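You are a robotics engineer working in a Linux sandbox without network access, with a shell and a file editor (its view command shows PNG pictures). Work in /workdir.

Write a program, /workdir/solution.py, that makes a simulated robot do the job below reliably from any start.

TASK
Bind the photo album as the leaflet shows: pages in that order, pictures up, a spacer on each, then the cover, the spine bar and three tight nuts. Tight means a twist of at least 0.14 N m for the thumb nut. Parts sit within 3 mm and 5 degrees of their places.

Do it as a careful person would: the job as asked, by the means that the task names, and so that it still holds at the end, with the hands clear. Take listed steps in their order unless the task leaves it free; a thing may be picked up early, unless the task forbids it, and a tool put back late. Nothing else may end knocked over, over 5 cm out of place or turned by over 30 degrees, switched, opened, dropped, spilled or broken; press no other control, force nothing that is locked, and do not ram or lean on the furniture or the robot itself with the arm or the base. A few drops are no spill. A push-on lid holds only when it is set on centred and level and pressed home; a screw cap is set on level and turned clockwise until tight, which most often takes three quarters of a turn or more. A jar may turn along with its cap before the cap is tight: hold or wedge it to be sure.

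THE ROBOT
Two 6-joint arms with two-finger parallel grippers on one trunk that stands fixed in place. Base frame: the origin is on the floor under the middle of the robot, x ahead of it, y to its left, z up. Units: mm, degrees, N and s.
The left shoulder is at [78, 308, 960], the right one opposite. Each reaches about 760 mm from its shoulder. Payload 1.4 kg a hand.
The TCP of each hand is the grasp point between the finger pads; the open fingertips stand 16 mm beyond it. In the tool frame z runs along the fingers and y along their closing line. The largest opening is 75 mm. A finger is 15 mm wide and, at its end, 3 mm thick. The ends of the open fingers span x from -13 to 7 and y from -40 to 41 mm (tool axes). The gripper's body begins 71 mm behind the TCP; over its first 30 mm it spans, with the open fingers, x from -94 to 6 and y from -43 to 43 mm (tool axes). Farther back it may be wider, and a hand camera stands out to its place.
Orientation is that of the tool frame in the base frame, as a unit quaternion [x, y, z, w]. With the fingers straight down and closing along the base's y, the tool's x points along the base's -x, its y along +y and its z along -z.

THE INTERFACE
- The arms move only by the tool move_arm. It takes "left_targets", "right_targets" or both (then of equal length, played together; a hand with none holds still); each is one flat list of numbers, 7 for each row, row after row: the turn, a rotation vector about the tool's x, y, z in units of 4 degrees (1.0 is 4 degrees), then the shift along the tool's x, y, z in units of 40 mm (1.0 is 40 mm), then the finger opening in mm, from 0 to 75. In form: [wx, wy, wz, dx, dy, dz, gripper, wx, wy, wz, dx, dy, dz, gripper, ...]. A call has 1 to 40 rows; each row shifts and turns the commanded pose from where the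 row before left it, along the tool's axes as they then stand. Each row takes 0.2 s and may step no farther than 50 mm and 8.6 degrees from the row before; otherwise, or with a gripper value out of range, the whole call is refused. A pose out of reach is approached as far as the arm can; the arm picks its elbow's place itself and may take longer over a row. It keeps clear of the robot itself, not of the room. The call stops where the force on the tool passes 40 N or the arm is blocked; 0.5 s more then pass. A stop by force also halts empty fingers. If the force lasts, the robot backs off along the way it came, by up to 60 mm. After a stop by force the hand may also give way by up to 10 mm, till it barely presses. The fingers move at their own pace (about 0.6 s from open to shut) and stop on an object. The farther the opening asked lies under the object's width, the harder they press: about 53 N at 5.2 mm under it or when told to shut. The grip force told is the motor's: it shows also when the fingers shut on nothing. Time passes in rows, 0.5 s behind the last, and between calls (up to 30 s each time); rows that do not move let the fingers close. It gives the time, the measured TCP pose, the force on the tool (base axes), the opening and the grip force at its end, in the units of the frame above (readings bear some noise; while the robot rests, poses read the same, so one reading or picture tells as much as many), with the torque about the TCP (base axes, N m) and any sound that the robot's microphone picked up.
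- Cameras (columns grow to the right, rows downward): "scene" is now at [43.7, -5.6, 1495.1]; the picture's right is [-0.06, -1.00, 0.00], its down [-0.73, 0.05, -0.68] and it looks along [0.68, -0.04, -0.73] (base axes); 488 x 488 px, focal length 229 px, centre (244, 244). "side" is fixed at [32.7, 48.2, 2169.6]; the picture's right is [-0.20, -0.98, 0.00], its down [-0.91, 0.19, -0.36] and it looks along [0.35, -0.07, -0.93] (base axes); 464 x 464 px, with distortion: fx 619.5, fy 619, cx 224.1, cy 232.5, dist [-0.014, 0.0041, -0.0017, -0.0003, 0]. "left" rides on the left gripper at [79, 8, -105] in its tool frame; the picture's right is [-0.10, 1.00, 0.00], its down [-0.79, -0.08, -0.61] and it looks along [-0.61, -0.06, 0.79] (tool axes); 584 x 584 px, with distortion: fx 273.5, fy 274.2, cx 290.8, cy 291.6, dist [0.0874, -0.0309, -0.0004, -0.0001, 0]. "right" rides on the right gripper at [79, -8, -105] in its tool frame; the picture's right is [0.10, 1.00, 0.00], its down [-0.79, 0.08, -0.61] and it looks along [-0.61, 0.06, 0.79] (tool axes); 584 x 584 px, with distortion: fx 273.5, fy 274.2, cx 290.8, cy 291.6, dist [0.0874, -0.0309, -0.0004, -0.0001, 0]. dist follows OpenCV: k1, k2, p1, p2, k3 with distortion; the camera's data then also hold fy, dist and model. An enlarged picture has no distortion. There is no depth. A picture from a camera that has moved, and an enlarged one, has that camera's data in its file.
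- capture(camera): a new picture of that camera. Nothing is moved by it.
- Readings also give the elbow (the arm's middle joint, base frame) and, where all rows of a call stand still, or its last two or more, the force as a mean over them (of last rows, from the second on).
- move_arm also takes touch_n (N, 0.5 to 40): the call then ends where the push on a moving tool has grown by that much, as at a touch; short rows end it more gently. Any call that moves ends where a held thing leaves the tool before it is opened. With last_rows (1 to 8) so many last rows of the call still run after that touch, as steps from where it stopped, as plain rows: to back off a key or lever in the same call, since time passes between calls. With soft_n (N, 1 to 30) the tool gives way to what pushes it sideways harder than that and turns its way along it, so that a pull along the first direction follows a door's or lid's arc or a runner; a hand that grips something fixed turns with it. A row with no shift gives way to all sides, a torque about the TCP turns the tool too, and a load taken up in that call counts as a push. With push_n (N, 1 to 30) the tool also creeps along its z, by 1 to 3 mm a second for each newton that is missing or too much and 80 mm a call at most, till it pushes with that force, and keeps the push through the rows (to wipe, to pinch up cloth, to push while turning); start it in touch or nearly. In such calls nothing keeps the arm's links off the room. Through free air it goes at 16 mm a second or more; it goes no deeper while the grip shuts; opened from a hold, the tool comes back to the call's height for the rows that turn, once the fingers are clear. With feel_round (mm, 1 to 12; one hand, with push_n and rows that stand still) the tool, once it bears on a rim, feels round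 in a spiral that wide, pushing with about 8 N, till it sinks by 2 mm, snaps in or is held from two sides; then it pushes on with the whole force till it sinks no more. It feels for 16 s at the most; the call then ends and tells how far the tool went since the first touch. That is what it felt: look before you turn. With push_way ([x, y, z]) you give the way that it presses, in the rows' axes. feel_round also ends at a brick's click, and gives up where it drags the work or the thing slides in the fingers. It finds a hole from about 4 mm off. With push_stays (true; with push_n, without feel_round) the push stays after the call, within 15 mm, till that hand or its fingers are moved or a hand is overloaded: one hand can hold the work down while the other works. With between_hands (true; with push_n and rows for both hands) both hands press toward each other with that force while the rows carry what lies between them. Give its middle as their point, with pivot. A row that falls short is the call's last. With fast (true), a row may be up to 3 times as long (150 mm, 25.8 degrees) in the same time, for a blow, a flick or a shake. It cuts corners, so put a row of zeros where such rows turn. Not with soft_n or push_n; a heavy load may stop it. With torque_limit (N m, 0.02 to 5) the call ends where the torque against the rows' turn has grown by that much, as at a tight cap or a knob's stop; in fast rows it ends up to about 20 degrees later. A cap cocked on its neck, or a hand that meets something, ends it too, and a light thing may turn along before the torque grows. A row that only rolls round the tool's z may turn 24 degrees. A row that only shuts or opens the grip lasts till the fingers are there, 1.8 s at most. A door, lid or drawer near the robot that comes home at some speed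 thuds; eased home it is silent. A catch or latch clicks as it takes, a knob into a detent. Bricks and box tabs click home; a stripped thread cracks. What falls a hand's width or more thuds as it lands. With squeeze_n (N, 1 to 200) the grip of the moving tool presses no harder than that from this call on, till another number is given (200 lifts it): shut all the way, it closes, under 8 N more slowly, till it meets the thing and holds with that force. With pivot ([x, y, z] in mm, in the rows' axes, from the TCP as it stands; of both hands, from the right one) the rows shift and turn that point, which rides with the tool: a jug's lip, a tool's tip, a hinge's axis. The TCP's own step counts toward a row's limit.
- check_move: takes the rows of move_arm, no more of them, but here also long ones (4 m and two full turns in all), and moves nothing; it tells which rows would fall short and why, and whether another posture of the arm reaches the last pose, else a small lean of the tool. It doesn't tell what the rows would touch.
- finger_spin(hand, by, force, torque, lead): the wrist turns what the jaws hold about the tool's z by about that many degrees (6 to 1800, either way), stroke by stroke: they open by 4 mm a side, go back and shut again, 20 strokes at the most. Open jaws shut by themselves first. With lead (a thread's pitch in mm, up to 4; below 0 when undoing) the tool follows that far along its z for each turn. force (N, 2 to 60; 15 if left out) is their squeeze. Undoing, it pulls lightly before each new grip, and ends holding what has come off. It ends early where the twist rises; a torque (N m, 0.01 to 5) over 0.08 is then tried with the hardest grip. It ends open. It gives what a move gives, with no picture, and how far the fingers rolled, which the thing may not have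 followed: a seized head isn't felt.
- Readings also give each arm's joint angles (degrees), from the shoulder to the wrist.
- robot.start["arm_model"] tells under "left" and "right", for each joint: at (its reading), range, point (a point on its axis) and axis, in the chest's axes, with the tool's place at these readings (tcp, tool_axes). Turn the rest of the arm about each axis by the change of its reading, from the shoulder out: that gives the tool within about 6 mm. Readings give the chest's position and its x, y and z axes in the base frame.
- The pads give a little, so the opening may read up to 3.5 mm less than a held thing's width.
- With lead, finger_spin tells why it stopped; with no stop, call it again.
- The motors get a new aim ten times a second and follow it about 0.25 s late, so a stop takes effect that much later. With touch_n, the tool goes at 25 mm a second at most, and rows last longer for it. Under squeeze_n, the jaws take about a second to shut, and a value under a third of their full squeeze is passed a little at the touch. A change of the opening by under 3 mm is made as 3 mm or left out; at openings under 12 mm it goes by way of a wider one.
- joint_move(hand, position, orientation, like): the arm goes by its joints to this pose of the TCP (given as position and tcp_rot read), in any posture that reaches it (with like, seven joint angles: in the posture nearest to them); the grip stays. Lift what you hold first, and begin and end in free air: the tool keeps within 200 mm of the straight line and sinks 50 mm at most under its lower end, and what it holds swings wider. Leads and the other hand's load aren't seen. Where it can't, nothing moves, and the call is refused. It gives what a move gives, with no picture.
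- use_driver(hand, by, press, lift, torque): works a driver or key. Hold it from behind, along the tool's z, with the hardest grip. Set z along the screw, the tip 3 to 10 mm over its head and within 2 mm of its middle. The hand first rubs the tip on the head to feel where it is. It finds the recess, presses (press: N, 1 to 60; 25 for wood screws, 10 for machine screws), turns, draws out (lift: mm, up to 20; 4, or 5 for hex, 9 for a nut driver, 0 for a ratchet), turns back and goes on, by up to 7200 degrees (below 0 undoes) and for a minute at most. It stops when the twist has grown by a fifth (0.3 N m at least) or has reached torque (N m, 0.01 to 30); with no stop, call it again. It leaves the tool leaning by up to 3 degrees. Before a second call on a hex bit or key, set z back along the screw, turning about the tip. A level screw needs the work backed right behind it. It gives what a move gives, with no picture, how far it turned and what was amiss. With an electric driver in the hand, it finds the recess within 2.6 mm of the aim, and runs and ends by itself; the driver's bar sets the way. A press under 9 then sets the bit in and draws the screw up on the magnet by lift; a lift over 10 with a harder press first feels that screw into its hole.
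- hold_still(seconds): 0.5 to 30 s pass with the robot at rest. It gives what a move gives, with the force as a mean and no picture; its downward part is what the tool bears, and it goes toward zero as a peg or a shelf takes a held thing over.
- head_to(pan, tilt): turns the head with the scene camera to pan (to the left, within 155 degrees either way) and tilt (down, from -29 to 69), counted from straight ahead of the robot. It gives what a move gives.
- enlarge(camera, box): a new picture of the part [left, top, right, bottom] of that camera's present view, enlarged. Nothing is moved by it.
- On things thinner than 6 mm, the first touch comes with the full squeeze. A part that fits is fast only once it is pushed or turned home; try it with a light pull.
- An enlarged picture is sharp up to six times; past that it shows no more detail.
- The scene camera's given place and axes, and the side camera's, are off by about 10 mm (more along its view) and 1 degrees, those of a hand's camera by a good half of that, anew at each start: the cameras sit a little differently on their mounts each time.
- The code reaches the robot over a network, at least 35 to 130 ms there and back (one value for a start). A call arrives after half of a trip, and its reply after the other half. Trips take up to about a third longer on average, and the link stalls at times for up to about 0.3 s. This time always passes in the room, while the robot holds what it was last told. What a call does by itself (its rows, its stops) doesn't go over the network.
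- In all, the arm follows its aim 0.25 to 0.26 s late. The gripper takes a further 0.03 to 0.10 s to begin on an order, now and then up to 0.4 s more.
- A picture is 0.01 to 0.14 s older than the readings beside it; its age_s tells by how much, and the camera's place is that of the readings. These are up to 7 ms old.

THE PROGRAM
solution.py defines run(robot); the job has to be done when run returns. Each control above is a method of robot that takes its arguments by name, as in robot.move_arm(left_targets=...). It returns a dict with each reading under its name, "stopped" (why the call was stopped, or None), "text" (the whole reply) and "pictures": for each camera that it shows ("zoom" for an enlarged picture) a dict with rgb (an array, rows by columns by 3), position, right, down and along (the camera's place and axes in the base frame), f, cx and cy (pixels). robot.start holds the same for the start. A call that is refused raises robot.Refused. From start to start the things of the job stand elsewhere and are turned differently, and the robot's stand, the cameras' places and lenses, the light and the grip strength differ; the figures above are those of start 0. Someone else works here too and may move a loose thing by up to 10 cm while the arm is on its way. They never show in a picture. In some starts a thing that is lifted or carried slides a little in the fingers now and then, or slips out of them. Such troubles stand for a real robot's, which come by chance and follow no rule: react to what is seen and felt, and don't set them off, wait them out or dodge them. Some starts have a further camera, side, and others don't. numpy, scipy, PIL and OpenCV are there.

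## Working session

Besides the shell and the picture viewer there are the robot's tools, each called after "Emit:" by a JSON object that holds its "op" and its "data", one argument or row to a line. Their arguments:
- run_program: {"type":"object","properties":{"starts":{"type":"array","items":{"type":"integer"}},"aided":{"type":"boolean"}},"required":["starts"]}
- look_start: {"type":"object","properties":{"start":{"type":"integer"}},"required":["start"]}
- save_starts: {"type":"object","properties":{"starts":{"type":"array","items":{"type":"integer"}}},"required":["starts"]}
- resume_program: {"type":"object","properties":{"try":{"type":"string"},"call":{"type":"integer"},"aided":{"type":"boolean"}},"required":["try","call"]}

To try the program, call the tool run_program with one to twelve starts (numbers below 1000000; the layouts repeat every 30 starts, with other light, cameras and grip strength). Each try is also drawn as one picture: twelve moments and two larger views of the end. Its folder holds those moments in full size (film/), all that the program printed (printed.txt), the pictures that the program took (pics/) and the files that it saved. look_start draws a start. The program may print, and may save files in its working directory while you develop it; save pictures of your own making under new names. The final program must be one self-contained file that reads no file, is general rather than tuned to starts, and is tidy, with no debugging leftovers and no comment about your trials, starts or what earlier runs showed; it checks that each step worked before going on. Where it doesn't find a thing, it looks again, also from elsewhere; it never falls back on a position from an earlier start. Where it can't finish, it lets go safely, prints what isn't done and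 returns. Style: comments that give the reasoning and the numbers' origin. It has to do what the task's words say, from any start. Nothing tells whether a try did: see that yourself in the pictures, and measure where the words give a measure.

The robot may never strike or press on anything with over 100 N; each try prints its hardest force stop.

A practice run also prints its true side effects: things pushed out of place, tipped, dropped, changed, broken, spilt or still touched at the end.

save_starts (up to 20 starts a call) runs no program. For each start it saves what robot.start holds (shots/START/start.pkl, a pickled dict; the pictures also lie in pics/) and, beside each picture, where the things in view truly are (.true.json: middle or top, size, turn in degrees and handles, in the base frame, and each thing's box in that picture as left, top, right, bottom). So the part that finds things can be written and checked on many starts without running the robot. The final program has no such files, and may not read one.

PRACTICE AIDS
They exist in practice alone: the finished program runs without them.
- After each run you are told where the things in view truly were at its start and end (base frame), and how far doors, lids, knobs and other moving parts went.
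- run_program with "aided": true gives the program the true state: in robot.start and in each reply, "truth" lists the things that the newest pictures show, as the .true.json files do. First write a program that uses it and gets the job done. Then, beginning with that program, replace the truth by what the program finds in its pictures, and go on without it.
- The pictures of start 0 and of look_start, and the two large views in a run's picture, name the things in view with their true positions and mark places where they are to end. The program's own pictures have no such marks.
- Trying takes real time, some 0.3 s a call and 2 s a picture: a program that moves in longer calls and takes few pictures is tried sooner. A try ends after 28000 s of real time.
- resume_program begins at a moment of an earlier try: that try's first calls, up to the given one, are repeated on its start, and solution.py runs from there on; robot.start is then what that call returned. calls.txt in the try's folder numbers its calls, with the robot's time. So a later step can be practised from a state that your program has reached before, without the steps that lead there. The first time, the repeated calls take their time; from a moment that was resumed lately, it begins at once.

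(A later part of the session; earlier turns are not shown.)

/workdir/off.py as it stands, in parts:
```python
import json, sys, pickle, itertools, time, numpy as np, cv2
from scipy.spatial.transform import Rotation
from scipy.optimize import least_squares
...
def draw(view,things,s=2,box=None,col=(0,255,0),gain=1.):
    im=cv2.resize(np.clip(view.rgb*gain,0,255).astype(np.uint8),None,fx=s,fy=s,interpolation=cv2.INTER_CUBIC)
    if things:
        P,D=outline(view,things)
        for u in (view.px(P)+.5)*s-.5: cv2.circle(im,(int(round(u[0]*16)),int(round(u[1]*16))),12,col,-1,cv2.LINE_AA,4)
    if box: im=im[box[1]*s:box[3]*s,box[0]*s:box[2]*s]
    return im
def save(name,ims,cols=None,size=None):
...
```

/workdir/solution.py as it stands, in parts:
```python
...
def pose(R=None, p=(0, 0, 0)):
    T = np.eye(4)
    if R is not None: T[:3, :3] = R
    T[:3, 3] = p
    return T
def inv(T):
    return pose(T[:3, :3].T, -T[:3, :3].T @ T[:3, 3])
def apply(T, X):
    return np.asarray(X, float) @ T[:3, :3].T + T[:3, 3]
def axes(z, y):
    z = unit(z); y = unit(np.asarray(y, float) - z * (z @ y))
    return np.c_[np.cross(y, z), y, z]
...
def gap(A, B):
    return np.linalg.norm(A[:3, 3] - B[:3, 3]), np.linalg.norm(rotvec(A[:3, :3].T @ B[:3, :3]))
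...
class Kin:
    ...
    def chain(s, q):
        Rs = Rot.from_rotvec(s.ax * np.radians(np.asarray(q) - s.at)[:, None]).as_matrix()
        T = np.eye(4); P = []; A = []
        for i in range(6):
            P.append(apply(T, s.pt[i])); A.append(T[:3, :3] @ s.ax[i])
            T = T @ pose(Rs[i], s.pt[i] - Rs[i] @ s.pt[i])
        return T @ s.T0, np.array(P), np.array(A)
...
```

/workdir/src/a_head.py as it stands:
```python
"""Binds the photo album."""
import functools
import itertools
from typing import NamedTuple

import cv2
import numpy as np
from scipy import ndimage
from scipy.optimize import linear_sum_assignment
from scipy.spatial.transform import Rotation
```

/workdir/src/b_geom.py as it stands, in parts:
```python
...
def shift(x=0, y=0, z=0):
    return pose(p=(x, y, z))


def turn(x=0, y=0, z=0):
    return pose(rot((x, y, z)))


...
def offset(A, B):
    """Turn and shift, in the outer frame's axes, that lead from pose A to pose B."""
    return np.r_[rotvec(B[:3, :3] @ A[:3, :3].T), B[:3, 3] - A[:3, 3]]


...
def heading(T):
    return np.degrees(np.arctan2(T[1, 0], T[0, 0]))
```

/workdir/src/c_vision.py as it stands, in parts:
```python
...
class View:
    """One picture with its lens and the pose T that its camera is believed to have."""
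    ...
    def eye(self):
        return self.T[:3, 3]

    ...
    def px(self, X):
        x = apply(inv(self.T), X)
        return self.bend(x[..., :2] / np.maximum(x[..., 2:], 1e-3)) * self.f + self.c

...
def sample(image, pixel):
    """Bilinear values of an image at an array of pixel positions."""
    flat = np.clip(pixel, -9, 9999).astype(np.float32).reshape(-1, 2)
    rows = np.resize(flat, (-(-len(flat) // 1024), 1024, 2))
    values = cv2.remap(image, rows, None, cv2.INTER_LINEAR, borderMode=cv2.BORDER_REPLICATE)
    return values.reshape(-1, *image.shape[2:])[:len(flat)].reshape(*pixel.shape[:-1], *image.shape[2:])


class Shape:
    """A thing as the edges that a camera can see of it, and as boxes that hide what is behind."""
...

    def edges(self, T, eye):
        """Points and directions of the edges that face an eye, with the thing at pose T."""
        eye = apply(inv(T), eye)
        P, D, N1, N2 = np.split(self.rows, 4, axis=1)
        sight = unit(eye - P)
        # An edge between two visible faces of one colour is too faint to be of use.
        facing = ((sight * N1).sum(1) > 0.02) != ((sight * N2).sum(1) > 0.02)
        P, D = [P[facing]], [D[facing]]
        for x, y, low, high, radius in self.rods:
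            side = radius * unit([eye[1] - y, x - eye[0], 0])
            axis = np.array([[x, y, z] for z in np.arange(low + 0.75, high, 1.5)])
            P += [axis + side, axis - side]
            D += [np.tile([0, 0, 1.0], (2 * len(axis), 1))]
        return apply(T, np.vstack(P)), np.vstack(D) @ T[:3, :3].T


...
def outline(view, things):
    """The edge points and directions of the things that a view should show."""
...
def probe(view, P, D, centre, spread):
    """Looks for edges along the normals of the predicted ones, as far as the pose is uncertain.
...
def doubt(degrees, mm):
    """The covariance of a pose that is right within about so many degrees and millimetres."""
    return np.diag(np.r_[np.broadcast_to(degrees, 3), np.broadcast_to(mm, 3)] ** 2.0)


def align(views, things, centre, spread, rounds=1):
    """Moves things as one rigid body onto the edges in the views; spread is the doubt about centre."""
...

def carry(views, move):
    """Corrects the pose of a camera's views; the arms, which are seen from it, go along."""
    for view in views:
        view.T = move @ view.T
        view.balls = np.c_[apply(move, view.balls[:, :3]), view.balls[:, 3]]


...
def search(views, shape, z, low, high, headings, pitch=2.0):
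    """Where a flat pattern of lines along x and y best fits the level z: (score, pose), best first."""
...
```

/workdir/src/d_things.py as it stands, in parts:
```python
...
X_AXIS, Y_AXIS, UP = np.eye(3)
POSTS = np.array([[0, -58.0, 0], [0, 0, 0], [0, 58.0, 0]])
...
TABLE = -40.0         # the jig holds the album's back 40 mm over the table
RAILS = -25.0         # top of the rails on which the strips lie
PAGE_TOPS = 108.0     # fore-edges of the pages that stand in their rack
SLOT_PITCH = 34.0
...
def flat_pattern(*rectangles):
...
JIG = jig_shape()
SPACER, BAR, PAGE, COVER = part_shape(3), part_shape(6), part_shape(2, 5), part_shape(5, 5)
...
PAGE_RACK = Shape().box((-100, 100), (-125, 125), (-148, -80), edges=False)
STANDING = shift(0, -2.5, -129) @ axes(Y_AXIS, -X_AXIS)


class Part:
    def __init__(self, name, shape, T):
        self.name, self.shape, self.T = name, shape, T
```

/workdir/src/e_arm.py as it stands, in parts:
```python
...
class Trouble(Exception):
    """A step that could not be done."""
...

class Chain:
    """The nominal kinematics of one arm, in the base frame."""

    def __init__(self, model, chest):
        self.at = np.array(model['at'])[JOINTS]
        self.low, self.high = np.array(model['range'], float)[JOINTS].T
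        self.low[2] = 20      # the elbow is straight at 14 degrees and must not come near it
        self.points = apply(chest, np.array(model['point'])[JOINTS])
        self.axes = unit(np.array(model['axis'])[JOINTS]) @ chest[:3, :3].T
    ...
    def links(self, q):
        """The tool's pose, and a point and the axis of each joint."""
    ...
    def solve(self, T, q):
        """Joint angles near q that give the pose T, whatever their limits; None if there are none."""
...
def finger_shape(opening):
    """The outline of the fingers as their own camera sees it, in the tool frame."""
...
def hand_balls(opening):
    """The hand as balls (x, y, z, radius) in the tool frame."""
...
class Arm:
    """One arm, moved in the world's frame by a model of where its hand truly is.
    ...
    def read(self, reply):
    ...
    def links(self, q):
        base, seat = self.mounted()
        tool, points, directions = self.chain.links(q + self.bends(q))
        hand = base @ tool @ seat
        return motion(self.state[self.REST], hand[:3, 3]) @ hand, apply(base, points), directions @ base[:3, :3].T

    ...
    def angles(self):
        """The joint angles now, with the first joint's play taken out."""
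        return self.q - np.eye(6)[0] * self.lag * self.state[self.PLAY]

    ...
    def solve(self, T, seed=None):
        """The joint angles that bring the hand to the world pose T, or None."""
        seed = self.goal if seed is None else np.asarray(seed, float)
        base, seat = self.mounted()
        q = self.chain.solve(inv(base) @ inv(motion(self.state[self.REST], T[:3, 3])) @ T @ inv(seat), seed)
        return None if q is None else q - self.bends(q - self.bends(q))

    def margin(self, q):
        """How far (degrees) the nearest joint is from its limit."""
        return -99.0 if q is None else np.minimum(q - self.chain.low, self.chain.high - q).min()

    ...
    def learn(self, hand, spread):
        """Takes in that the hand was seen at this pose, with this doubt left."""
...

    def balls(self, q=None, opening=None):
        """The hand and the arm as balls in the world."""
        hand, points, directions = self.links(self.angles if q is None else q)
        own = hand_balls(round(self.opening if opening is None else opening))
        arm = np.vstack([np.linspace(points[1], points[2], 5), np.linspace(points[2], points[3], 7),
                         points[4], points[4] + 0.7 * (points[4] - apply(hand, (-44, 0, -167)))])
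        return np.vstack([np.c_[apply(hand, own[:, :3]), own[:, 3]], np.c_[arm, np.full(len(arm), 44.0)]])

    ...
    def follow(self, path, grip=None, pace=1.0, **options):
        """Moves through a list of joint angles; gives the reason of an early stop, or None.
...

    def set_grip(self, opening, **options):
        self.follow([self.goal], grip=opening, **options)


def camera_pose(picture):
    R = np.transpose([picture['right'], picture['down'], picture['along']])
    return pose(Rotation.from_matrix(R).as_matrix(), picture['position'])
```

View /workdir/v/m.png

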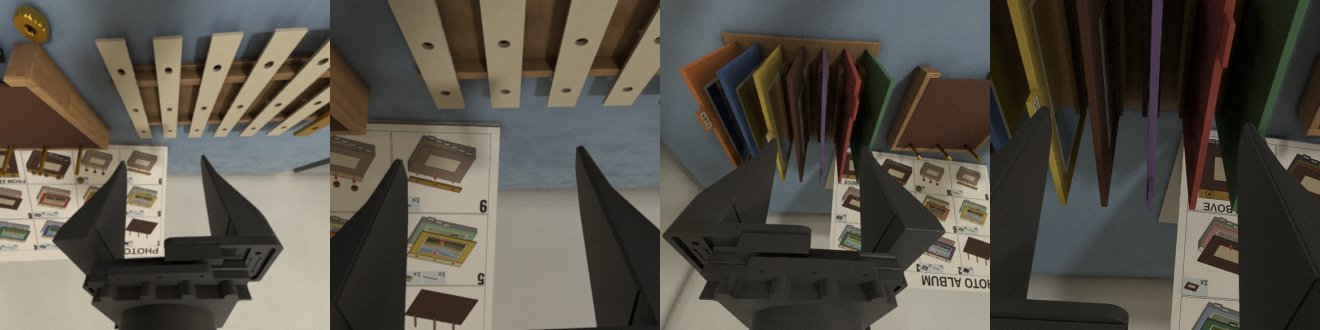

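```bash
cd /workdir; cat > src/f_bench.py <<'EOF'
# ---------------------------------------------------------------- the bench

class Camera:
    def __init__(self, robot, name):
        self.robot, self.name = robot, name
        self.lens = View(robot.start['pictures'][name], np.eye(4))

    def view(self, T, points=None, margin=15.0):
        """A new picture from the pose T; with points, enlarged to show them and `margin` mm around."""
        if points is None:
            return View(self.robot.capture(camera=self.name)['pictures'][self.name], T)
        size, points = self.lens.size, apply(inv(T), np.atleast_2d(points))
        pad = (margin * self.lens.f[0] / np.linalg.norm(points, axis=1))[:, None]
        u = self.lens.px(points)
        low, high = np.clip((u - pad).min(0), 0, size), np.clip((u + pad).max(0), 0, size)
        half = max((high - low).max() / 2, size / 14)
        middle = np.clip((low + high) / 2, half, size - half)
        box = [float(v) for v in (*(middle - half), *(middle + half))]
        return View(self.robot.enlarge(camera=self.name, box=box)['pictures']['zoom'], T)


class Bench:
    """The robot and all that it knows of the things before it."""

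    def __init__(self, robot):
        self.robot = robot
        self.left, self.right = self.arms = Arm(robot, 'left'), Arm(robot, 'right')
        self.cameras = {name: Camera(robot, name) for name in ('scene', 'left', 'right')}
        self.head = np.eye(4)      # the scene camera's pose; the head keeps still between surveys
        self.fixtures = {}         # what stays where it is, by name
        self.parts = []            # what is to be moved
        self.stack = []            # the parts that are on the posts, from the bottom up

    def other(self, arm):
        return self.right if arm is self.left else self.left

    @property
    def height(self):
        """The top of the stack at the posts."""
        return sum(part.shape.boxes[0][2, 1] for part in self.stack)

    def things(self, but=()):
        for arm in self.arms:
            if arm.held:
                arm.held.T = arm.hand @ arm.held.in_hand
        return [part.thing for part in (*self.fixtures.values(), *self.parts) if part not in but]

    # ---- looking

    def look(self, arm=None, points=None, margin=15.0):
        """A view of an arm's camera, or of the scene camera, that knows what may be in its way."""
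        if arm:
            arm.refresh()
            view = self.cameras[arm.side].view(arm.hand @ arm.mount, points, margin)
        else:
            view = self.cameras['scene'].view(self.head, points, margin)
        view.screens = self.things()
        view.balls = np.vstack([one.balls(seen_by_own=one is arm) for one in self.arms])
        return view

    def fix(self, arm, view):
        """Learns from the jig in a view of the arm's camera where the hand truly is."""
        hand, spread = arm.hand, arm.doubt()
        fit = align([view], [self.fixtures['jig'].thing], hand[:3, 3], spread, rounds=1 + 2 * (spread[0, 0] > 1))
        log('  fix', arm.side, round(fit.quality, 2), offset(hand, inv(fit.move) @ hand), np.diag(fit.spread) ** .5)  # dev
        dump('fix', view, [(JIG, fit.move)])  # dev
        if fit.quality > 0.4:
            arm.learn(inv(fit.move) @ hand, fit.spread)
            carry([view], arm.hand @ inv(hand))
            view.screens = self.things()
        return fit.quality > 0.4

    def locate(self, views, parts, spread, centre=None, rounds=1):
        """Corrects the poses of parts, as one rigid body, if the views show them; gives the fit's quality."""
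        for view in views:
            view.screens = self.things(but=parts)
        centre = np.mean([part.middle for part in parts], 0) if centre is None else centre
        fit = align(views, [part.thing for part in parts], centre, spread, rounds)
        log('  locate', parts[0].name, np.array(fit.qualities), offset(shift(*centre), fit.move @ shift(*centre)), np.diag(fit.spread) ** .5)  # dev
        for view in views: dump('loc', view, [(p.shape, fit.move @ p.T) for p in parts])  # dev
        if fit.quality > 0.4:
            for part in parts:
                part.T = fit.move @ part.T
            for arm in self.arms:
                if arm.held in parts:
                    arm.take(arm.held)
        return fit.quality

    # ---- moving

    def surroundings(self, arm, but=()):
        """Gives a function that tells how far the arm, at given joint angles, keeps from everything."""
        boxes = [(inv(T), spans) for shape, T in self.things([arm.held, *but]) for spans in shape.boxes]
        frames, spans = map(np.array, zip(*boxes))
        other = self.other(arm).balls()
        load = apply(arm.held.in_hand, arm.held.shape.skin()) if arm.held else np.zeros((0, 3))

        def clearance(q, opening=None):
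            balls = np.vstack([arm.balls(q, opening), np.c_[apply(arm.links(q)[0], load), np.ones(len(load))]])
            P = balls[:, :3] @ frames[:, :3, :3].transpose(0, 2, 1) + frames[:, None, :3, 3]
            outside = np.maximum(spans[:, None, :, 0] - P, P - spans[:, None, :, 1])
            to_boxes = np.linalg.norm(np.maximum(outside, 0), axis=2) + np.minimum(outside.max(2), 0)
            to_arm = cdist(other[:, :3], balls[:, :3]) - other[:, 3:] - 10
            return (np.minimum(to_boxes.min(0), to_arm.min(0)) - balls[:, 3]).min()

        return clearance

    def route(self, arm, goal):
        """A short path of joint angles to a goal that keeps 25 mm from everything, except near its ends."""
        clearance = self.surroundings(arm)
        ends = [(q, clearance(q)) for q in (arm.goal, goal)]

        def distance(a, b):      # roughly how far any point of the hand travels, in mm
            return np.linalg.norm((a - b) * (9, 9, 7, 4, 4, 2.5))

        def spare(q):
            return clearance(q) - min(25, *(c - 1 + 0.1 * distance(q, end) for end, c in ends))

        def free(a, b):
            s = 0.0
            while s < 1:
                room = spare(a + s * (b - a))
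                if room < 0:
                    return False
                s += max(room, 8) / max(distance(a, b), 1)
            return True

        random = np.random.default_rng(0)
        low, high = arm.chain.low + 4, arm.chain.high - 4
        paths = [[arm.goal, goal]]
        for _ in range(1500):
            shares = np.sort(random.uniform(size=random.integers(1, 3)))
            vias = [arm.goal + s * (goal - arm.goal) + random.normal(size=6) * random.uniform(3, 30) for s in shares]
            paths.append([arm.goal, *np.clip(vias, low, high), goal])
        for path in sorted(paths, key=lambda path: sum(map(distance, path, path[1:]))):
            if all(spare(q) > 0 for q in path[1:-1]) and all(map(free, path, path[1:])):
                return path[1:]
        raise Trouble(f'the {arm.side} arm finds no free way')

    def travel(self, arm, goal, **options):
        """Brings the hand round all things to a pose, or the arm to given joint angles."""
        goal = arm.posture(goal) if np.ndim(goal) == 2 else np.asarray(goal, float)
        if arm.margin(goal) < 0:
            raise Trouble(f'the {arm.side} arm cannot reach far enough')
        if arm.follow(self.route(arm, goal), **options):
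            raise Trouble(f'the {arm.side} arm was stopped on its way')

    def park(self, arm):
        """Takes an arm out of the scene camera's view of the table."""
        self.travel(arm, PARKED * (arm.sign, 1, 1, 1, 1, 1))


EOF
cat > src/g_survey.py <<'EOF'
# ---------------------------------------------------------------- the survey

def find_jig(bench, pan, tilt):
    """Turns the head and founds the world's frame on the jig; gives the views of the table, or None."""
    bench.robot.head_to(pan=pan, tilt=tilt)
    camera, claimed = bench.cameras['scene'], camera_pose(bench.robot.capture(camera='scene')['pictures']['scene'])
    tiles = [camera.view(claimed, (430, y, 750), 250) for y in (-340, 40, 420)]
    pattern = flat_pattern(((-130, 11.5), (-85.5, 85.5)), ((-137, 20.6), (-94.6, 94.6)))
    # The jig's top is sought on several levels round that of a work table, 780 mm over the floor.
    found = [search(tiles, pattern, z, (250, -350), (750, 350), np.arange(-20, 21, 2.0))[0] for z in range(740, 821, 20)]
    head = inv(max(found, key=lambda item: item[0])[1]) @ claimed
    view = camera.view(head, JIG.skin())
    fit = align([view], [(JIG, np.eye(4))], (-60, 0, 0), doubt(1.2, (12, 6, 15)), rounds=2)
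    log('jig', [round(float(f[0]), 2) for f in found], round(fit.quality, 2))  # dev
    if fit.quality < 0.55:
        return None
    bench.head = inv(fit.move) @ head
    carry(tiles, bench.head @ inv(claimed))
    # The robot stands level as the jig does; only the camera's claimed place and heading are used.
    base = pose(p=bench.head[:3, 3]) @ turn(z=heading(bench.head @ inv(claimed))) @ pose(p=-claimed[:3, 3])
    for arm in bench.arms:
        arm.base = base
    bench.fixtures = {name: Part(name, shape, T) for name, shape, T in (
        ('jig', JIG, np.eye(4)), ('table', TABLE_TOP, np.eye(4)), ('trunk', TRUNK, base))}
    return tiles


def tint(view, points):
    """The mean colour of a view at these points, on a logarithmic scale."""
    return np.median(sample(view.log, view.px(points)), axis=0)


def find_strips(bench, tiles):
    """The six spacers and the spine bar on their rails, or None."""
    def pierced(T):      # the gaps between the strips have their outline too, but no holes
        view = max(tiles, key=lambda view: -abs(view.px(T[:3, 3]) - view.size / 2).max())
        holes = apply(T, POSTS)
        return np.linalg.norm(tint(view, holes) - tint(view, np.vstack([holes + d * T[:3, 1] for d in (-8, 8)])))

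    found = search(tiles, flat_pattern(((-11, 11), (-85, 85))), RAILS + 3, (-300, 100), (150, 650), np.arange(-120, -59, 2.0))
    poses = []
    for _, T in sorted(found[:30], key=lambda item: -item[0] * min(pierced(item[1]), 0.5)):
        if len(poses) < 7 and all(gap(T, other)[0] > 30 for other in poses):
            poses.append(T)
    strips = [Part('spacer', SPACER, T @ shift(z=-3)) for T in sorted(poses, key=lambda T: T[1, 3])]
    view = bench.look(points=np.vstack([apply(strip.T, SPACER.skin()) for strip in strips]))
    # Brass is far poorer in blue than the spacers' card.
    bar = max(strips, key=lambda strip: tint(view, apply(strip.T, POSTS / 2 + (5, 0, 3))) @ (1, 0, -1))
    bar.name, bar.shape = 'spine bar', BAR
    if len(strips) < 7 or min(bench.locate([view], [strip], doubt((0.1, 0.1, 1), (2, 2, 0.2))) for strip in strips) < 0.4:
        return None
    middle = np.mean([strip.middle for strip in strips], 0)
    bench.fixtures['rails'] = Part('rails', STRIP_RACK, shift(*middle[:2]) @ turn(z=heading(bar.T) + 90))
    return strips


def find_sheets(bench, tiles):
    """The seven sheets that stand in their rack, each with the colour of its upper edge, or None."""
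    slots = [shift(y=k * SLOT_PITCH) for k in range(-3, 4)]
    comb = flat_pattern(*[((-85, 85), (slot[1, 3] - 2.5, slot[1, 3] + 2.5)) for slot in slots])
    found = search(tiles, comb, PAGE_TOPS, (-300, -600), (150, -100), np.arange(-30, 31, 2.0))
    view = bench.look(points=apply(found[0][1], PAGE_RACK.skin() * (1, 1.3, 1) + (0, 0, 50)), margin=40)
    # The comb fits nearly as well one slot aside, but then one of its sheets is not there.
    racks = []
    for _, T in found[:3]:
        things = [(PAGE, T @ slot @ STANDING) for slot in slots]
        T = align([view], things, T[:3, 3], doubt((0.3, 0.3, 1), (3, 3, 0.5))).move @ T
        racks.append((min(presence([view], [(comb_tooth(), T @ slot)]) for slot in slots), T))
    log('racks', [(round(q, 2), T[:3, 3]) for q, T in racks])  # dev
    quality, rack = max(racks, key=lambda item: item[0])
    if quality < 0.3:
        return None
    bench.fixtures['rack'] = Part('rack', PAGE_RACK, rack)
    sheets = [Part('page', PAGE, rack @ slot @ STANDING) for slot in slots]
    for sheet, slot in zip(sheets, slots):
        sheet.colour = tint(view, apply(rack @ slot, np.outer(np.linspace(-80, 80, 40), X_AXIS)))
    cover = min(sheets, key=lambda sheet: sheet.colour.max())
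    cover.name, cover.shape = 'cover', COVER
    log([(s.name, s.colour) for s in sheets])  # dev
    dump('rack', view, [s.thing for s in sheets])  # dev
    return sheets


def comb_tooth():
    return flat_pattern(((-85, 85), (-2.5, 2.5)))


def read_leaflet(bench, tiles, pages):
    bench.fixtures['leaflet'] = Part('leaflet', Shape().box((50, 200), (-300, 300), (-40, 260), edges=False), np.eye(4))
    return [pages[k] for k in (3, 1, 5, 2, 0, 4)]


def survey(bench):
    """Finds the jig and the parts, and gives these in the order in which they go on the posts."""
    for arm in bench.arms:
        arm.follow([PARKED * (arm.sign, 1, 1, 1, 1, 1)])
    for pan, tilt in ((0, 55), (12, 48), (-12, 60)):
        bench.parts = []
        tiles = find_jig(bench, pan, tilt)
        strips = tiles and find_strips(bench, tiles)
        sheets = strips and find_sheets(bench, tiles)
        pages = sheets and read_leaflet(bench, tiles, [sheet for sheet in sheets if sheet.shape is PAGE])
        if pages:
            bench.parts = strips + sheets
            spacers = [strip for strip in strips if strip.shape is SPACER]
            last = [part for shape in (COVER, BAR) for part in bench.parts if part.shape is shape]
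            return [*itertools.chain(*zip(pages, spacers)), *last]
    raise Trouble('the jig, the parts or the leaflet cannot be made out')


def calibrate(bench, arm):
    """Measures how the camera sits on the hand, and begins to learn the arm's errors on the jig."""
    fingers, seats = finger_shape(arm.opening), []
    for k, (lean, swing, at) in enumerate(((25, 10, (-130, 30, 170)), (35, 60, (-60, 110, 130)), (40, 25, (-150, 40, 110)))):
        bench.travel(arm, shift(at[0], at[1] * arm.sign, at[2]) @ turn(z=-swing * arm.sign) @ leaning(lean))
        view = bench.look(arm, apply(arm.hand, (0, 0, -10)), margin=55)
        view.T, view.screens, view.balls = arm.mount, [], view.balls[:0]
        seats.append(view)
        if k == 0:
            fit = align(seats, [(fingers, np.eye(4))], arm.mount[:3, 3], doubt(0.6, 6), rounds=2)
            log('mount', arm.side, round(fit.quality, 2), offset(arm.mount, inv(fit.move) @ arm.mount))  # dev
            dump('fingers', view, [(fingers, fit.move)])  # dev
            arm.mount = inv(fit.move) @ arm.mount
        bench.fix(arm, bench.look(arm, JIG.skin(), margin=50 if k == 0 else 20))


EOF
python - <<'EOF'
import re
def sub(f,a,b):
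    s=open(f).read(); assert a in s,(f,a); open(f,'w').write(s.replace(a,b,1))
sub('src/a_head.py','from scipy.spatial.transform','from scipy.spatial.distance import cdist\nfrom scipy.spatial.transform')
sub('src/c_vision.py','''    def edges(self, T, eye):''','''    @functools.cache
    def skin(self):
        """Points along the edges of the boxes, at most 20 mm apart."""
        points = []
        for spans in self.boxes:
            grid = np.array(list(itertools.product(*(np.linspace(a, b, int((b - a) / 20) + 2) for a, b in spans))))
            points.append(grid[(grid[..., None] == spans).any(2).sum(1) > 1])
        return np.vstack(points)

    def edges(self, T, eye):''')
sub('src/c_vision.py','''def carry(views, move):''','''def presence(views, things):
    """The share of the things' edge points that the views show just where they are predicted."""
    found = []
    for view in views:
        P, D = outline(view, things)
        if len(P):
            _, where, weight = probe(view, P, D, P[0], np.zeros((6, 6)))
            found += list((weight * np.exp(-0.5 * where ** 2)).max(1))
    return sum(found) / max(len(found), 12)


def carry(views, move):''')
sub('src/d_things.py','''class Part:
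    def __init__(self, name, shape, T):
        self.name, self.shape, self.T = name, shape, T
''','''STRIP_RACK = Shape().box((-48, 48), (-150, 150), (TABLE, RAILS - 9), edges=False)
TABLE_TOP = Shape().box((-450, 450), (-900, 900), (TABLE - 40, TABLE), edges=False)
TRUNK = Shape().box((-200, 130), (-200, 200), (0, 1000), edges=False).box((-60, 90), (-70, 70), (1000, 1560), edges=False)


class Part:
    def __init__(self, name, shape, T):
        self.name, self.shape, self.T = name, shape, T
        self.in_hand = self.colour = None

    @property
    def thing(self):
        return self.shape, self.T

    @property
    def middle(self):
        return apply(self.T, self.shape.boxes[0].mean(1))
''')
sub('src/d_things.py','axes(Y_AXIS, -X_AXIS)\n\n\n','axes(Y_AXIS, -X_AXIS)\n')
sub('src/e_arm.py','''class Chain:''','''PARKED = np.array([-45.0, 8, 100, 75, 90, 0])      # of the left arm; the right one turns the other way


def leaning(angle):
    """The hand pointing down, and by an angle ahead along x, with its fingers closing along y."""
    return turn(y=-angle) @ axes(-UP, Y_AXIS)


class Chain:''')
sub('src/e_arm.py','''    def margin(self, q):''','''    def posture(self, T):
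        """The joint angles for a world pose that keep farthest from the joints' limits."""
        seeds = [0, 50, 80, 20, 90, 0], [50, 60, 110, -60, 140, 90], [50, 60, 110, -60, 40, -90]
        return max((self.solve(T, seed) for seed in (self.goal, *seeds)), key=self.margin)

    def margin(self, q):''')
sub('src/e_arm.py','''    def balls(self, q=None, opening=None):
        """The hand and the arm as balls in the world."""
        hand, points, directions = self.links(self.angles if q is None else q)
        own = hand_balls(round(self.opening if opening is None else opening))
''','''    def balls(self, q=None, opening=None, seen_by_own=False):
        """The hand and the arm as balls in the world; the hand's camera doesn't hide its own view."""
        hand, points, directions = self.links(self.angles if q is None else q)
        own = hand_balls(round(self.opening if opening is None else opening))
        own = own[own[:, 0] < 10] if seen_by_own else own
''')
sub('src/e_arm.py','''    def set_grip(''','''    def refresh(self):
        """Reads the arm anew: it creeps a little after each move."""
        self.read(self.robot.hold_still(seconds=0.5))

    def take(self, part):
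        self.held, part.in_hand = part, inv(self.hand) @ part.T

    def set_grip(''')
EOF
cat > src/dev.py <<'EOF'
import builtins, pickle, io, time, traceback, base64, os
np.set_printoptions(precision=2, suppress=True, linewidth=200)
_LOG = open("log.txt", "w"); _N = [0]; _CALLS = [0]; _DUMP = [1]; _T0 = time.time()
def log(*a):
    builtins.print(*a, file=_LOG, flush=True)
def dump(tag, view, things=()):
    _N[0] += 1
    log('    #', _N[0], tag)
    if _DUMP[0]:
        d = dict(rgb=cv2.imencode('.jpg', view.rgb, [cv2.IMWRITE_JPEG_QUALITY, 97, cv2.IMWRITE_JPEG_SAMPLING_FACTOR, cv2.IMWRITE_JPEG_SAMPLING_FACTOR_444])[1], f=view.f, c=view.c, dist=view.dist, T=view.T, balls=view.balls, screens=view.screens, things=list(things), tag=tag)
        open('d%03d.pkl' % _N[0], 'wb').write(freeze(d))
class Proxy:
    def __init__(s, robot): s.r = robot; s.start = robot.start; s.Refused = robot.Refused
    def __getattr__(s, name):
        def call(**kw):
            _CALLS[0] += 1
            s.last = getattr(s.r, name)(**kw)
            return s.last
        return call
def freeze(obj):
    names = {id(v): k for k, v in globals().items() if isinstance(v, (Shape, type)) and getattr(v, '__module__', None) == Shape.__module__}
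    class P(pickle.Pickler):
        def persistent_id(s, o):
            if isinstance(o, Proxy): return 'robot'
            if isinstance(o, Camera): return 'camera ' + o.name
            return names.get(id(o))
    b = io.BytesIO(); P(b).dump(obj); return b.getvalue()
def thaw(data, robot=None):
    class U(pickle.Unpickler):
        def persistent_load(s, k):
            if k == 'robot': return robot
            if k.startswith('camera '): return None
            return globals()[k]
    return U(io.BytesIO(data)).load()
def checkpoint(tag, *state):
    log('CHECKPOINT', tag, 'call', _CALLS[0], 'real', round(time.time() - _T0))
    b = state[0]
    for a in b.arms: a.reply = {k: v for k, v in a.reply.items() if k not in ('pictures', 'truth')}
    lenses = {n: (c.lens.f, c.lens.c, c.lens.dist, c.lens.size) for n, c in b.cameras.items()}
    open('cp_%s.pkl' % tag, 'wb').write(freeze((_CALLS[0], lenses, state)))
def restore(robot):
    _CALLS[0], lenses, state = thaw(base64.b64decode(RESUME), robot)
    b = state[0]
    for n, (f, c, dist, size) in lenses.items():
        cam = Camera.__new__(Camera); cam.robot, cam.name = robot, n
        cam.lens = View(dict(rgb=np.zeros((size, size, 3), np.uint8), f=f[0], fy=f[1], cx=c[0] + .5, cy=c[1] + .5, dist=dist), np.eye(4))
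        b.cameras[n] = cam
    return state
EOF
cat > build.py <<'EOF'
#!/usr/bin/env python
"""build.py [x_main.py [checkpoint.pkl]] -> solution.py ; build.py final"""
import sys, glob, base64, re
src = ''.join(open(f).read() for f in sorted(glob.glob('/workdir/src/[a-j]_*.py')))
a = sys.argv[1:]
if a[:1] == ['final']:
    src = ''.join(l for l in src.splitlines(True) if not l.rstrip().endswith('# dev')).rstrip() + '\n'
else:
    src += open('/workdir/src/dev.py').read()
    if len(a) > 1: src += 'RESUME = %r\n' % base64.b64encode(open(a[1], 'rb').read())
    src += open('/workdir/src/' + a[0]).read()
compile(src, 'solution.py', 'exec')
open('/workdir/solution.py', 'w').write(src)
EOF
cat >> off.py <<'EOF'
_s=open('/workdir/src/dev.py').read()
import io,base64,glob
exec(_s[_s.index('class Proxy'):_s.index('def checkpoint')])
def run_dir(r): return sorted(glob.glob('/workdir/runs/%s*'%r))[0]
def dview(r,n):
    d=thaw(open(run_dir(r)+'/d%03d.pkl'%n,'rb').read())
    v=View(dict(rgb=cv2.imdecode(d['rgb'],1),f=d['f'][0],fy=d['f'][1],cx=d['c'][0]+.5,cy=d['c'][1]+.5,dist=d['dist']),d['T']); v.balls=d['balls']; v.screens=[s for s in d['screens'] if all(s[0] is not t[0] or gap(s[1],t[1])[0]>12 for t in d['things'])]
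    return v,d['things']
def state(r,tag): return thaw(open(run_dir(r)+'/cp_%s.pkl'%tag,'rb').read())[2]
EOF
cat > sh.py <<'EOF'
"""sh.py RUN size cols n1 n2 ... : overlays of dumped views -> v/m.png ; negative n = without overlay"""
exec(open('/workdir/off.py').read())
ims=[]
for n in map(int,sys.argv[4:]):
    v,th=dview(sys.argv[1],abs(n)); im=draw(v,th if n>0 else [],2,gain=min(2.2,215/np.percentile(v.rgb,99)))
    cv2.putText(im,str(abs(n)),(8,40),0,1.3,(255,255,0),3); ims.append(im)
save('m',ims,int(sys.argv[3]),int(sys.argv[2]))
EOF
cat > src/x2.py <<'EOF'
def run(robot):
    robot = Proxy(robot)
    try:
        bench = Bench(robot)
        order = survey(bench)
        log([(p.name, p.middle) for p in order], bench.left.base)
        for arm in bench.arms:
            calibrate(bench, arm)
            log(arm.state)
            bench.park(arm)
        checkpoint('ready', bench, order)
    except Exception:
        log(traceback.format_exc())
EOF
python - <<'EOF'
exec(open('/workdir/off.py').read())
S=pickle.load(open('/workdir/shots/0/start.pkl','rb'))
class R: start=S
for side in ('left','right'):
    a=Arm(R,side); print(side,a.q, a.chain.axes[0], a.chain.low,a.chain.high)
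    for q in ([-45.0, 8, 100, 75, 90, 0],[45.0, 8, 100, 75, 90, 0]): print(a.chain.links(np.array(q))[0][:3])
EOF
```

```text
left [-24.63   5.41  97.51  76.58  90.62 -24.51] [ 0.  0. -1.] [-148.  -88.   20.  -88.    2. -118.] [173. 118. 175.  88. 178. 118.]
[[ -0.71  -0.71  -0.04 238.13]
 [ -0.71   0.71  -0.04 477.99]
 [  0.05   0.    -1.   964.98]]
[[ -0.71   0.71  -0.04 238.09]
 [  0.71   0.71   0.04 121.97]
 [  0.05   0.    -1.   964.98]]
right [-42.05   4.28  98.39  76.9   90.52 -41.88] [0. 0. 1.] [-148.  -88.   20.  -88.    2. -118.] [173. 118. 175.  88. 178. 118.]
[[  -0.71    0.71   -0.04  238.16]
 [   0.71    0.71    0.04 -478.05]
 [   0.05    0.     -1.    965.01]]
[[  -0.71   -0.71   -0.04  238.15]
 [  -0.71    0.71   -0.04 -121.94]
 [   0.05    0.     -1.    965.01]]
```

```bash
cd /workdir; cat > ed.py <<'EOF'
def sub(f,a,b):
    f='/workdir/src/'+f; s=open(f).read(); assert s.count(a)==1,(f,s.count(a),a); open(f,'w').write(s.replace(a,b,1))
EOF
python - <<'EOF'
from ed import sub
sub('e_arm.py',"PARKED = np.array([-45.0, 8, 100, 75, 90, 0])      # of the left arm; the right one turns the other way","PARKED = np.array([-45.0, 5, 105, 78, 90, -45])      # joint angles that hold a hand high and aside")
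sub('f_bench.py',"PARKED * (arm.sign, 1, 1, 1, 1, 1)","PARKED")
sub('g_survey.py',"PARKED * (arm.sign, 1, 1, 1, 1, 1)","PARKED")
EOF
python build.py x2.py
```

```text
(no output)
```

Emit:
{"op": "run_program", "data": {
  "starts": [6],
  "aided": true
}}

```text
start 6: the program ran to its end; ended at 17 s after 23 calls; force stops 0; side effects: none; picture: runs/011_start6/film.png
truly, at the start (base frame, mm): purple album page middle [470.0, -245.0, 824.0], turned 90.0 degrees; spacer strip middle [480.0, 173.0, 756.0], turned -90.0 degrees; blue album page middle [470.0, -347.0, 824.0], turned 90.0 degrees; spacer strip middle [480.0, 217.0, 756.0], turned -90.0 degrees; green album page middle [470.0, -177.0, 824.0], turned 90.0 degrees; spacer strip middle [480.0, 261.0, 756.0], turned -90.0 degrees; yellow album page middle [470.0, -313.0, 824.0], turned 90.0 degrees; spacer strip middle [480.0, 305.0, 756.0], turned -90.0 degrees; orange album page middle [470.0, -381.0, 824.0], turned 90.0 degrees; spacer strip middle [480.0, 349.0, 756.0], turned -90.0 degrees; red album page middle [470.0, -211.0, 824.0], turned 90.0 degrees; spacer strip middle [480.0, 393.0, 756.0], turned -90.0 degrees; album front cover middle [470.0, -280.0, 818.0], turned 90.0 degrees; spine bar middle [480.0, 437.0, 758.0], turned -90.0 degrees; thumb nut middle [328.0, 101.0, 747.0], turned 76.0 degrees; thumb nut middle [384.0, 3.0, 747.0], turned 29.0 degrees
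truly, at the end (base frame, mm): purple album page middle [470.0, -245.0, 824.0], turned 90.0 degrees; spacer strip middle [480.0, 173.0, 756.0], turned -90.0 degrees; blue album page middle [470.0, -347.0, 824.0], turned 90.0 degrees; spacer strip middle [480.0, 217.0, 756.0], turned -90.0 degrees; green album page middle [470.0, -177.0, 824.0], turned 90.0 degrees; spacer strip middle [480.0, 261.0, 756.0], turned -90.0 degrees; yellow album page middle [470.0, -313.0, 824.0], turned 90.0 degrees; spacer strip middle [480.0, 305.0, 756.0], turned -90.0 degrees; orange album page middle [470.0, -381.0, 824.0], turned 90.0 degrees; spacer strip middle [480.0, 349.0, 756.0], turned -90.0 degrees; red album page middle [470.0, -211.0, 824.0], turned 90.0 degrees; spacer strip middle [480.0, 393.0, 756.0], turned -90.0 degrees; album front cover middle [470.0, -280.0, 818.0], turned 90.0 degrees; spine bar middle [480.0, 437.0, 758.0], turned -90.0 degrees; thumb nut middle [328.0, 101.0, 747.0], turned 76.0 degrees; thumb nut middle [384.0, 3.0, 747.0], turned 29.0 degrees
```

```bash
cd /workdir; cat $(ls -d runs/* | tail -1)/log.txt
```

```text
jig [0.57, 0.66, 0.64, 0.55, 0.53] 0.75
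  locate spacer [0.] [0. 0. 0. 0. 0. 0.] [0.1 0.1 1.  2.  2.  0.2]
    # 1 loc
  locate spacer [0.] [0. 0. 0. 0. 0. 0.] [0.1 0.1 1.  2.  2.  0.2]
    # 2 loc
  locate spacer [0.] [0. 0. 0. 0. 0. 0.] [0.1 0.1 1.  2.  2.  0.2]
    # 3 loc
  locate spacer [0.] [0. 0. 0. 0. 0. 0.] [0.1 0.1 1.  2.  2.  0.2]
    # 4 loc
  locate spacer [0.] [0. 0. 0. 0. 0. 0.] [0.1 0.1 1.  2.  2.  0.2]
    # 5 loc
  locate spacer [0.] [0. 0. 0. 0. 0. 0.] [0.1 0.1 1.  2.  2.  0.2]
    # 6 loc
  locate spine bar [0.] [0. 0. 0. 0. 0. 0.] [0.1 0.1 1.  2.  2.  0.2]
    # 7 loc
jig [0.56, 0.65, 0.65, 0.56, 0.53] 0.76
  locate spacer [0.] [0. 0. 0. 0. 0. 0.] [0.1 0.1 1.  2.  2.  0.2]
    # 8 loc
  locate spacer [0.] [0. 0. 0. 0. 0. 0.] [0.1 0.1 1.  2.  2.  0.2]
    # 9 loc
  locate spacer [0.] [0. 0. 0. 0. 0. 0.] [0.1 0.1 1.  2.  2.  0.2]
    # 10 loc
  locate spacer [0.] [0. 0. 0. 0. 0. 0.] [0.1 0.1 1.  2.  2.  0.2]
    # 11 loc
  locate spacer [0.] [0. 0. 0. 0. 0. 0.] [0.1 0.1 1.  2.  2.  0.2]
    # 12 loc
  locate spacer [0.] [0. 0. 0. 0. 0. 0.] [0.1 0.1 1.  2.  2.  0.2]
    # 13 loc
  locate spine bar [0.] [0. 0. 0. 0. 0. 0.] [0.1 0.1 1.  2.  2.  0.2]
    # 14 loc
jig [0.57, 0.65, 0.63, 0.55, 0.51] 0.77
  locate spacer [0.] [0. 0. 0. 0. 0. 0.] [0.1 0.1 1.  2.  2.  0.2]
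    # 15 loc
  locate spacer [0.] [0. 0. 0. 0. 0. 0.] [0.1 0.1 1.  2.  2.  0.2]
    # 16 loc
  locate spacer [0.] [0. 0. 0. 0. 0. 0.] [0.1 0.1 1.  2.  2.  0.2]
    # 17 loc
  locate spacer [0.] [0. 0. 0. 0. 0. 0.] [0.1 0.1 1.  2.  2.  0.2]
    # 18 loc
  locate spacer [0.] [0. 0. 0. 0. 0. 0.] [0.1 0.1 1.  2.  2.  0.2]
    # 19 loc
  locate spacer [0.] [0. 0. 0. 0. 0. 0.] [0.1 0.1 1.  2.  2.  0.2]
    # 20 loc
  locate spine bar [0.] [0. 0. 0. 0. 0. 0.] [0.1 0.1 1.  2.  2.  0.2]
    # 21 loc
Traceback (most recent call last):
  File "solution.py", line 1073, in run
    order = survey(bench)
  File "solution.py", line 1002, in survey
    raise Trouble('the jig, the parts or the leaflet cannot be made out')
<run_path>.Trouble: the jig, the parts or the leaflet cannot be made out
```

```bash
cd /workdir; python - <<'EOF'
from ed import sub
sub('d_things.py',"(1000, 1560)","(1000, 1350)")
EOF
python build.py x2.py; cat > lg <<'EOF'
#!/bin/bash
# lg [run-prefix] : log without dump lines
d=$(ls -d /workdir/runs/$1* | tail -1); echo $d; awk '/^    # /{printf " #%s",$2; next}{printf "\n%s",$0}END{print ""}' $d/log.txt
EOF
chmod +x lg
```

```text
(no output)
```

Emit:
{"op": "run_program", "data": {
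  "starts": [6],
  "aided": true
}}

```text
start 6: the program ran to its end; ended at 20 s after 26 calls; force stops 0; side effects: none; picture: runs/012_start6/film.png
truly, at the start (base frame, mm): purple album page middle [470.0, -245.0, 824.0], turned 90.0 degrees; spacer strip middle [480.0, 173.0, 756.0], turned -90.0 degrees; blue album page middle [470.0, -347.0, 824.0], turned 90.0 degrees; spacer strip middle [480.0, 217.0, 756.0], turned -90.0 degrees; green album page middle [470.0, -177.0, 824.0], turned 90.0 degrees; spacer strip middle [480.0, 261.0, 756.0], turned -90.0 degrees; yellow album page middle [470.0, -313.0, 824.0], turned 90.0 degrees; spacer strip middle [480.0, 305.0, 756.0], turned -90.0 degrees; orange album page middle [470.0, -381.0, 824.0], turned 90.0 degrees; spacer strip middle [480.0, 349.0, 756.0], turned -90.0 degrees; red album page middle [470.0, -211.0, 824.0], turned 90.0 degrees; spacer strip middle [480.0, 393.0, 756.0], turned -90.0 degrees; album front cover middle [470.0, -280.0, 818.0], turned 90.0 degrees; spine bar middle [480.0, 437.0, 758.0], turned -90.0 degrees; thumb nut middle [328.0, 101.0, 747.0], turned 76.0 degrees; thumb nut middle [384.0, 3.0, 747.0], turned 29.0 degrees
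truly, at the end (base frame, mm): purple album page middle [470.0, -245.0, 824.0], turned 90.0 degrees; spacer strip middle [480.0, 173.0, 756.0], turned -90.0 degrees; blue album page middle [470.0, -347.0, 824.0], turned 90.0 degrees; spacer strip middle [480.0, 217.0, 756.0], turned -90.0 degrees; green album page middle [470.0, -177.0, 824.0], turned 90.0 degrees; spacer strip middle [480.0, 261.0, 756.0], turned -90.0 degrees; yellow album page middle [470.0, -313.0, 824.0], turned 90.0 degrees; spacer strip middle [480.0, 305.0, 756.0], turned -90.0 degrees; orange album page middle [470.0, -381.0, 824.0], turned 90.0 degrees; spacer strip middle [480.0, 349.0, 756.0], turned -90.0 degrees; red album page middle [470.0, -211.0, 824.0], turned 90.0 degrees; spacer strip middle [480.0, 393.0, 756.0], turned -90.0 degrees; album front cover middle [470.0, -280.0, 818.0], turned 90.0 degrees; spine bar middle [480.0, 437.0, 758.0], turned -90.0 degrees; thumb nut middle [328.0, 101.0, 747.0], turned 76.0 degrees; thumb nut middle [384.0, 3.0, 747.0], turned 29.0 degrees
```

```bash
cd /workdir; ./lg
```

```text
/workdir/runs/012_start6

jig [0.57, 0.66, 0.64, 0.55, 0.54] 0.75
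  locate spacer [0.84] [-0.    0.01  0.09  0.09  0.61 -0.  ] [0.1  0.1  0.15 0.34 0.13 0.2 ] #1
  locate spacer [0.86] [-0.    0.    0.11  0.09  0.54 -0.  ] [0.1  0.1  0.16 0.33 0.14 0.2 ] #2
  locate spacer [0.83] [-0.    0.01  0.13 -0.02  0.43 -0.01] [0.1  0.1  0.16 0.33 0.15 0.2 ] #3
  locate spacer [0.82] [-0.    0.    0.13  0.07  0.3  -0.  ] [0.1  0.1  0.16 0.33 0.15 0.2 ] #4
  locate spacer [0.8] [ 0.    0.01  0.11 -0.15  0.06 -0.  ] [0.1  0.1  0.16 0.31 0.16 0.2 ] #5
  locate spacer [0.8] [ 0.    0.    0.1  -0.01 -0.12 -0.  ] [0.1  0.1  0.17 0.33 0.17 0.2 ] #6
  locate spine bar [0.65] [-0.01  0.01  0.11 -1.85 -0.58 -0.03] [0.1  0.1  0.18 0.36 0.19 0.2 ] #7
racks [(np.float64(0.15), array([ -73.65, -287.89,  107.31])), (np.float64(0.12), array([ -73.94, -253.88,  107.45])), (np.float64(0.02), array([ -73.67, -321.85,  107.43]))]
jig [0.56, 0.65, 0.65, 0.56, 0.53] 0.77
  locate spacer [0.88] [-0.    0.01  0.05  0.04  0.58 -0.  ] [0.1  0.1  0.15 0.34 0.13 0.2 ] #8
  locate spacer [0.88] [-0.    0.01  0.07  0.04  0.52 -0.  ] [0.1  0.1  0.16 0.33 0.14 0.2 ] #9
  locate spacer [0.87] [-0.    0.01  0.06  0.07  0.4  -0.  ] [0.1  0.1  0.16 0.33 0.14 0.2 ] #10
  locate spacer [0.86] [-0.    0.01  0.08  0.    0.32 -0.01] [0.1  0.1  0.17 0.32 0.15 0.2 ] #11
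  locate spacer [0.79] [-0.    0.01  0.17 -0.04  0.08 -0.  ] [0.1  0.1  0.18 0.33 0.17 0.2 ] #12
  locate spacer [0.78] [ 0.    0.01  0.07 -0.02 -0.12 -0.  ] [0.1  0.1  0.19 0.35 0.18 0.2 ] #13
  locate spine bar [0.62] [-0.    0.01  0.03 -1.77 -0.75 -0.02] [0.1  0.1  0.2  0.39 0.2  0.2 ] #14
racks [(np.float64(0.13), array([ -73.53, -287.77,  107.28])), (np.float64(0.01), array([ -73.53, -321.83,  107.33])), (np.float64(0.19), array([ -73.8 , -253.82,  107.38]))]
jig [0.57, 0.65, 0.64, 0.55, 0.51] 0.77
  locate spacer [0.86] [-0.    0.01  0.08  0.07  0.56 -0.  ] [0.1  0.1  0.14 0.33 0.13 0.2 ] #15
  locate spacer [0.83] [-0.    0.01  0.09  0.03  0.47 -0.01] [0.1  0.1  0.15 0.32 0.14 0.2 ] #16
  locate spacer [0.78] [-0.    0.01  0.06  0.    0.44 -0.  ] [0.1  0.1  0.16 0.32 0.15 0.2 ] #17
  locate spacer [0.73] [-0.    0.01  0.15  0.01  0.2  -0.  ] [0.1  0.1  0.17 0.31 0.16 0.2 ] #18
  locate spacer [0.77] [ 0.    0.01  0.11 -0.1  -0.06 -0.  ] [0.1  0.1  0.15 0.33 0.16 0.2 ] #19
  locate spacer [0.8] [ 0.    0.01  0.11 -0.14 -0.26 -0.  ] [0.1  0.1  0.16 0.31 0.16 0.2 ] #20
  locate spine bar [0.66] [-0.01  0.02  0.13 -0.1  -0.64 -0.02] [0.1  0.1  0.16 0.34 0.18 0.2 ] #21
racks [(np.float64(0.14), array([ -74.35, -287.79,  107.45])), (np.float64(0.12), array([ -74.38, -253.82,  107.49])), (np.float64(0.01), array([ -74.32, -321.72,  107.56]))]
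Traceback (most recent call last):
  File "solution.py", line 1073, in run
    order = survey(bench)
  File "solution.py", line 1002, in survey
    raise Trouble('the jig, the parts or the leaflet cannot be made out')
<run_path>.Trouble: the jig, the parts or the leaflet cannot be made out
```

```bash
cd /workdir; cat > fake.py <<'EOF'
exec(open('/workdir/off.py').read())
class Fake:
    """serves scene pictures from a recorded mosaic"""
    def __init__(s,n):
        s.r=r=pickle.load(open(f'/workdir/runs/008_start{n}/rec.pkl','rb')); s.start=pickle.load(open(f'/workdir/shots/{n}/start.pkl','rb'))
        s.src=sorted([r[k] for k in ('scene','tile0','tile1','tile2','jig','rack','leaf')],key=lambda d:d['f'])
    def pic(s,rgb,f,c):
        T=s.r['scene']['T']; return dict(rgb=rgb,f=f,cx=c[0],cy=c[1],position=T[:3,3],right=T[:3,0],down=T[:3,1],along=T[:3,2])
    def head_to(s,**k): pass
    def capture(s,camera): d=s.r['scene']; return dict(pictures=dict(scene=s.pic(d['rgb'],d['f'],d['c'])))
    def enlarge(s,camera,box):
        d=s.r['scene']; k=488/(box[2]-box[0]); f=d['f']*k; c=(d['c']-box[:2])*k
        u=(np.stack(np.meshgrid(np.arange(488)+.5,np.arange(488)+.5),-1)-c)/f; out=np.zeros((488,488,3),np.uint8)
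        for d in s.src:
            p=(u*d['f']+d['c']-.5).astype(np.float32); ok=((p>=0)&(p<=487)).all(-1); out[ok]=cv2.remap(d['rgb'],p,None,cv2.INTER_CUBIC)[ok]
        return dict(pictures=dict(zoom=s.pic(out,f,c)))
def fake_bench(n):
    b=Bench(Fake(n))
    for a in b.arms: a.q=a.goal=PARKED
    return b
EOF
cat > t.py <<'EOF'
exec(open('fake.py').read())
ims=[]
for n in (1,4):
    b=fake_bench(n); tiles=find_jig(b,0,55)
    T=shift(-73.7,-287.8,107.4); slots = [shift(y=k * SLOT_PITCH) for k in range(-3, 4)]
    view = b.look(points=apply(T, PAGE_RACK.skin() * (1, 1.3, 1) + (0, 0, 50)), margin=40)
    things = [(PAGE, T @ slot @ STANDING) for slot in slots]
    f=align([view], things, T[:3, 3], doubt((0.3, 0.3, 1), (3, 3, 0.5))); print(f.quality)
    ims.append(draw(view,[(s,f.move@T) for s,T in things],2,gain=1.5)[150:800,100:900])
save('m',ims)
EOF
python t.py
```

```text
jig [0.55, 0.63, 0.68, 0.58, 0.55] 0.79
0.5637197605634311
jig [0.49, 0.55, 0.65, 0.65, 0.58] 0.78
0.5276752095418121
```

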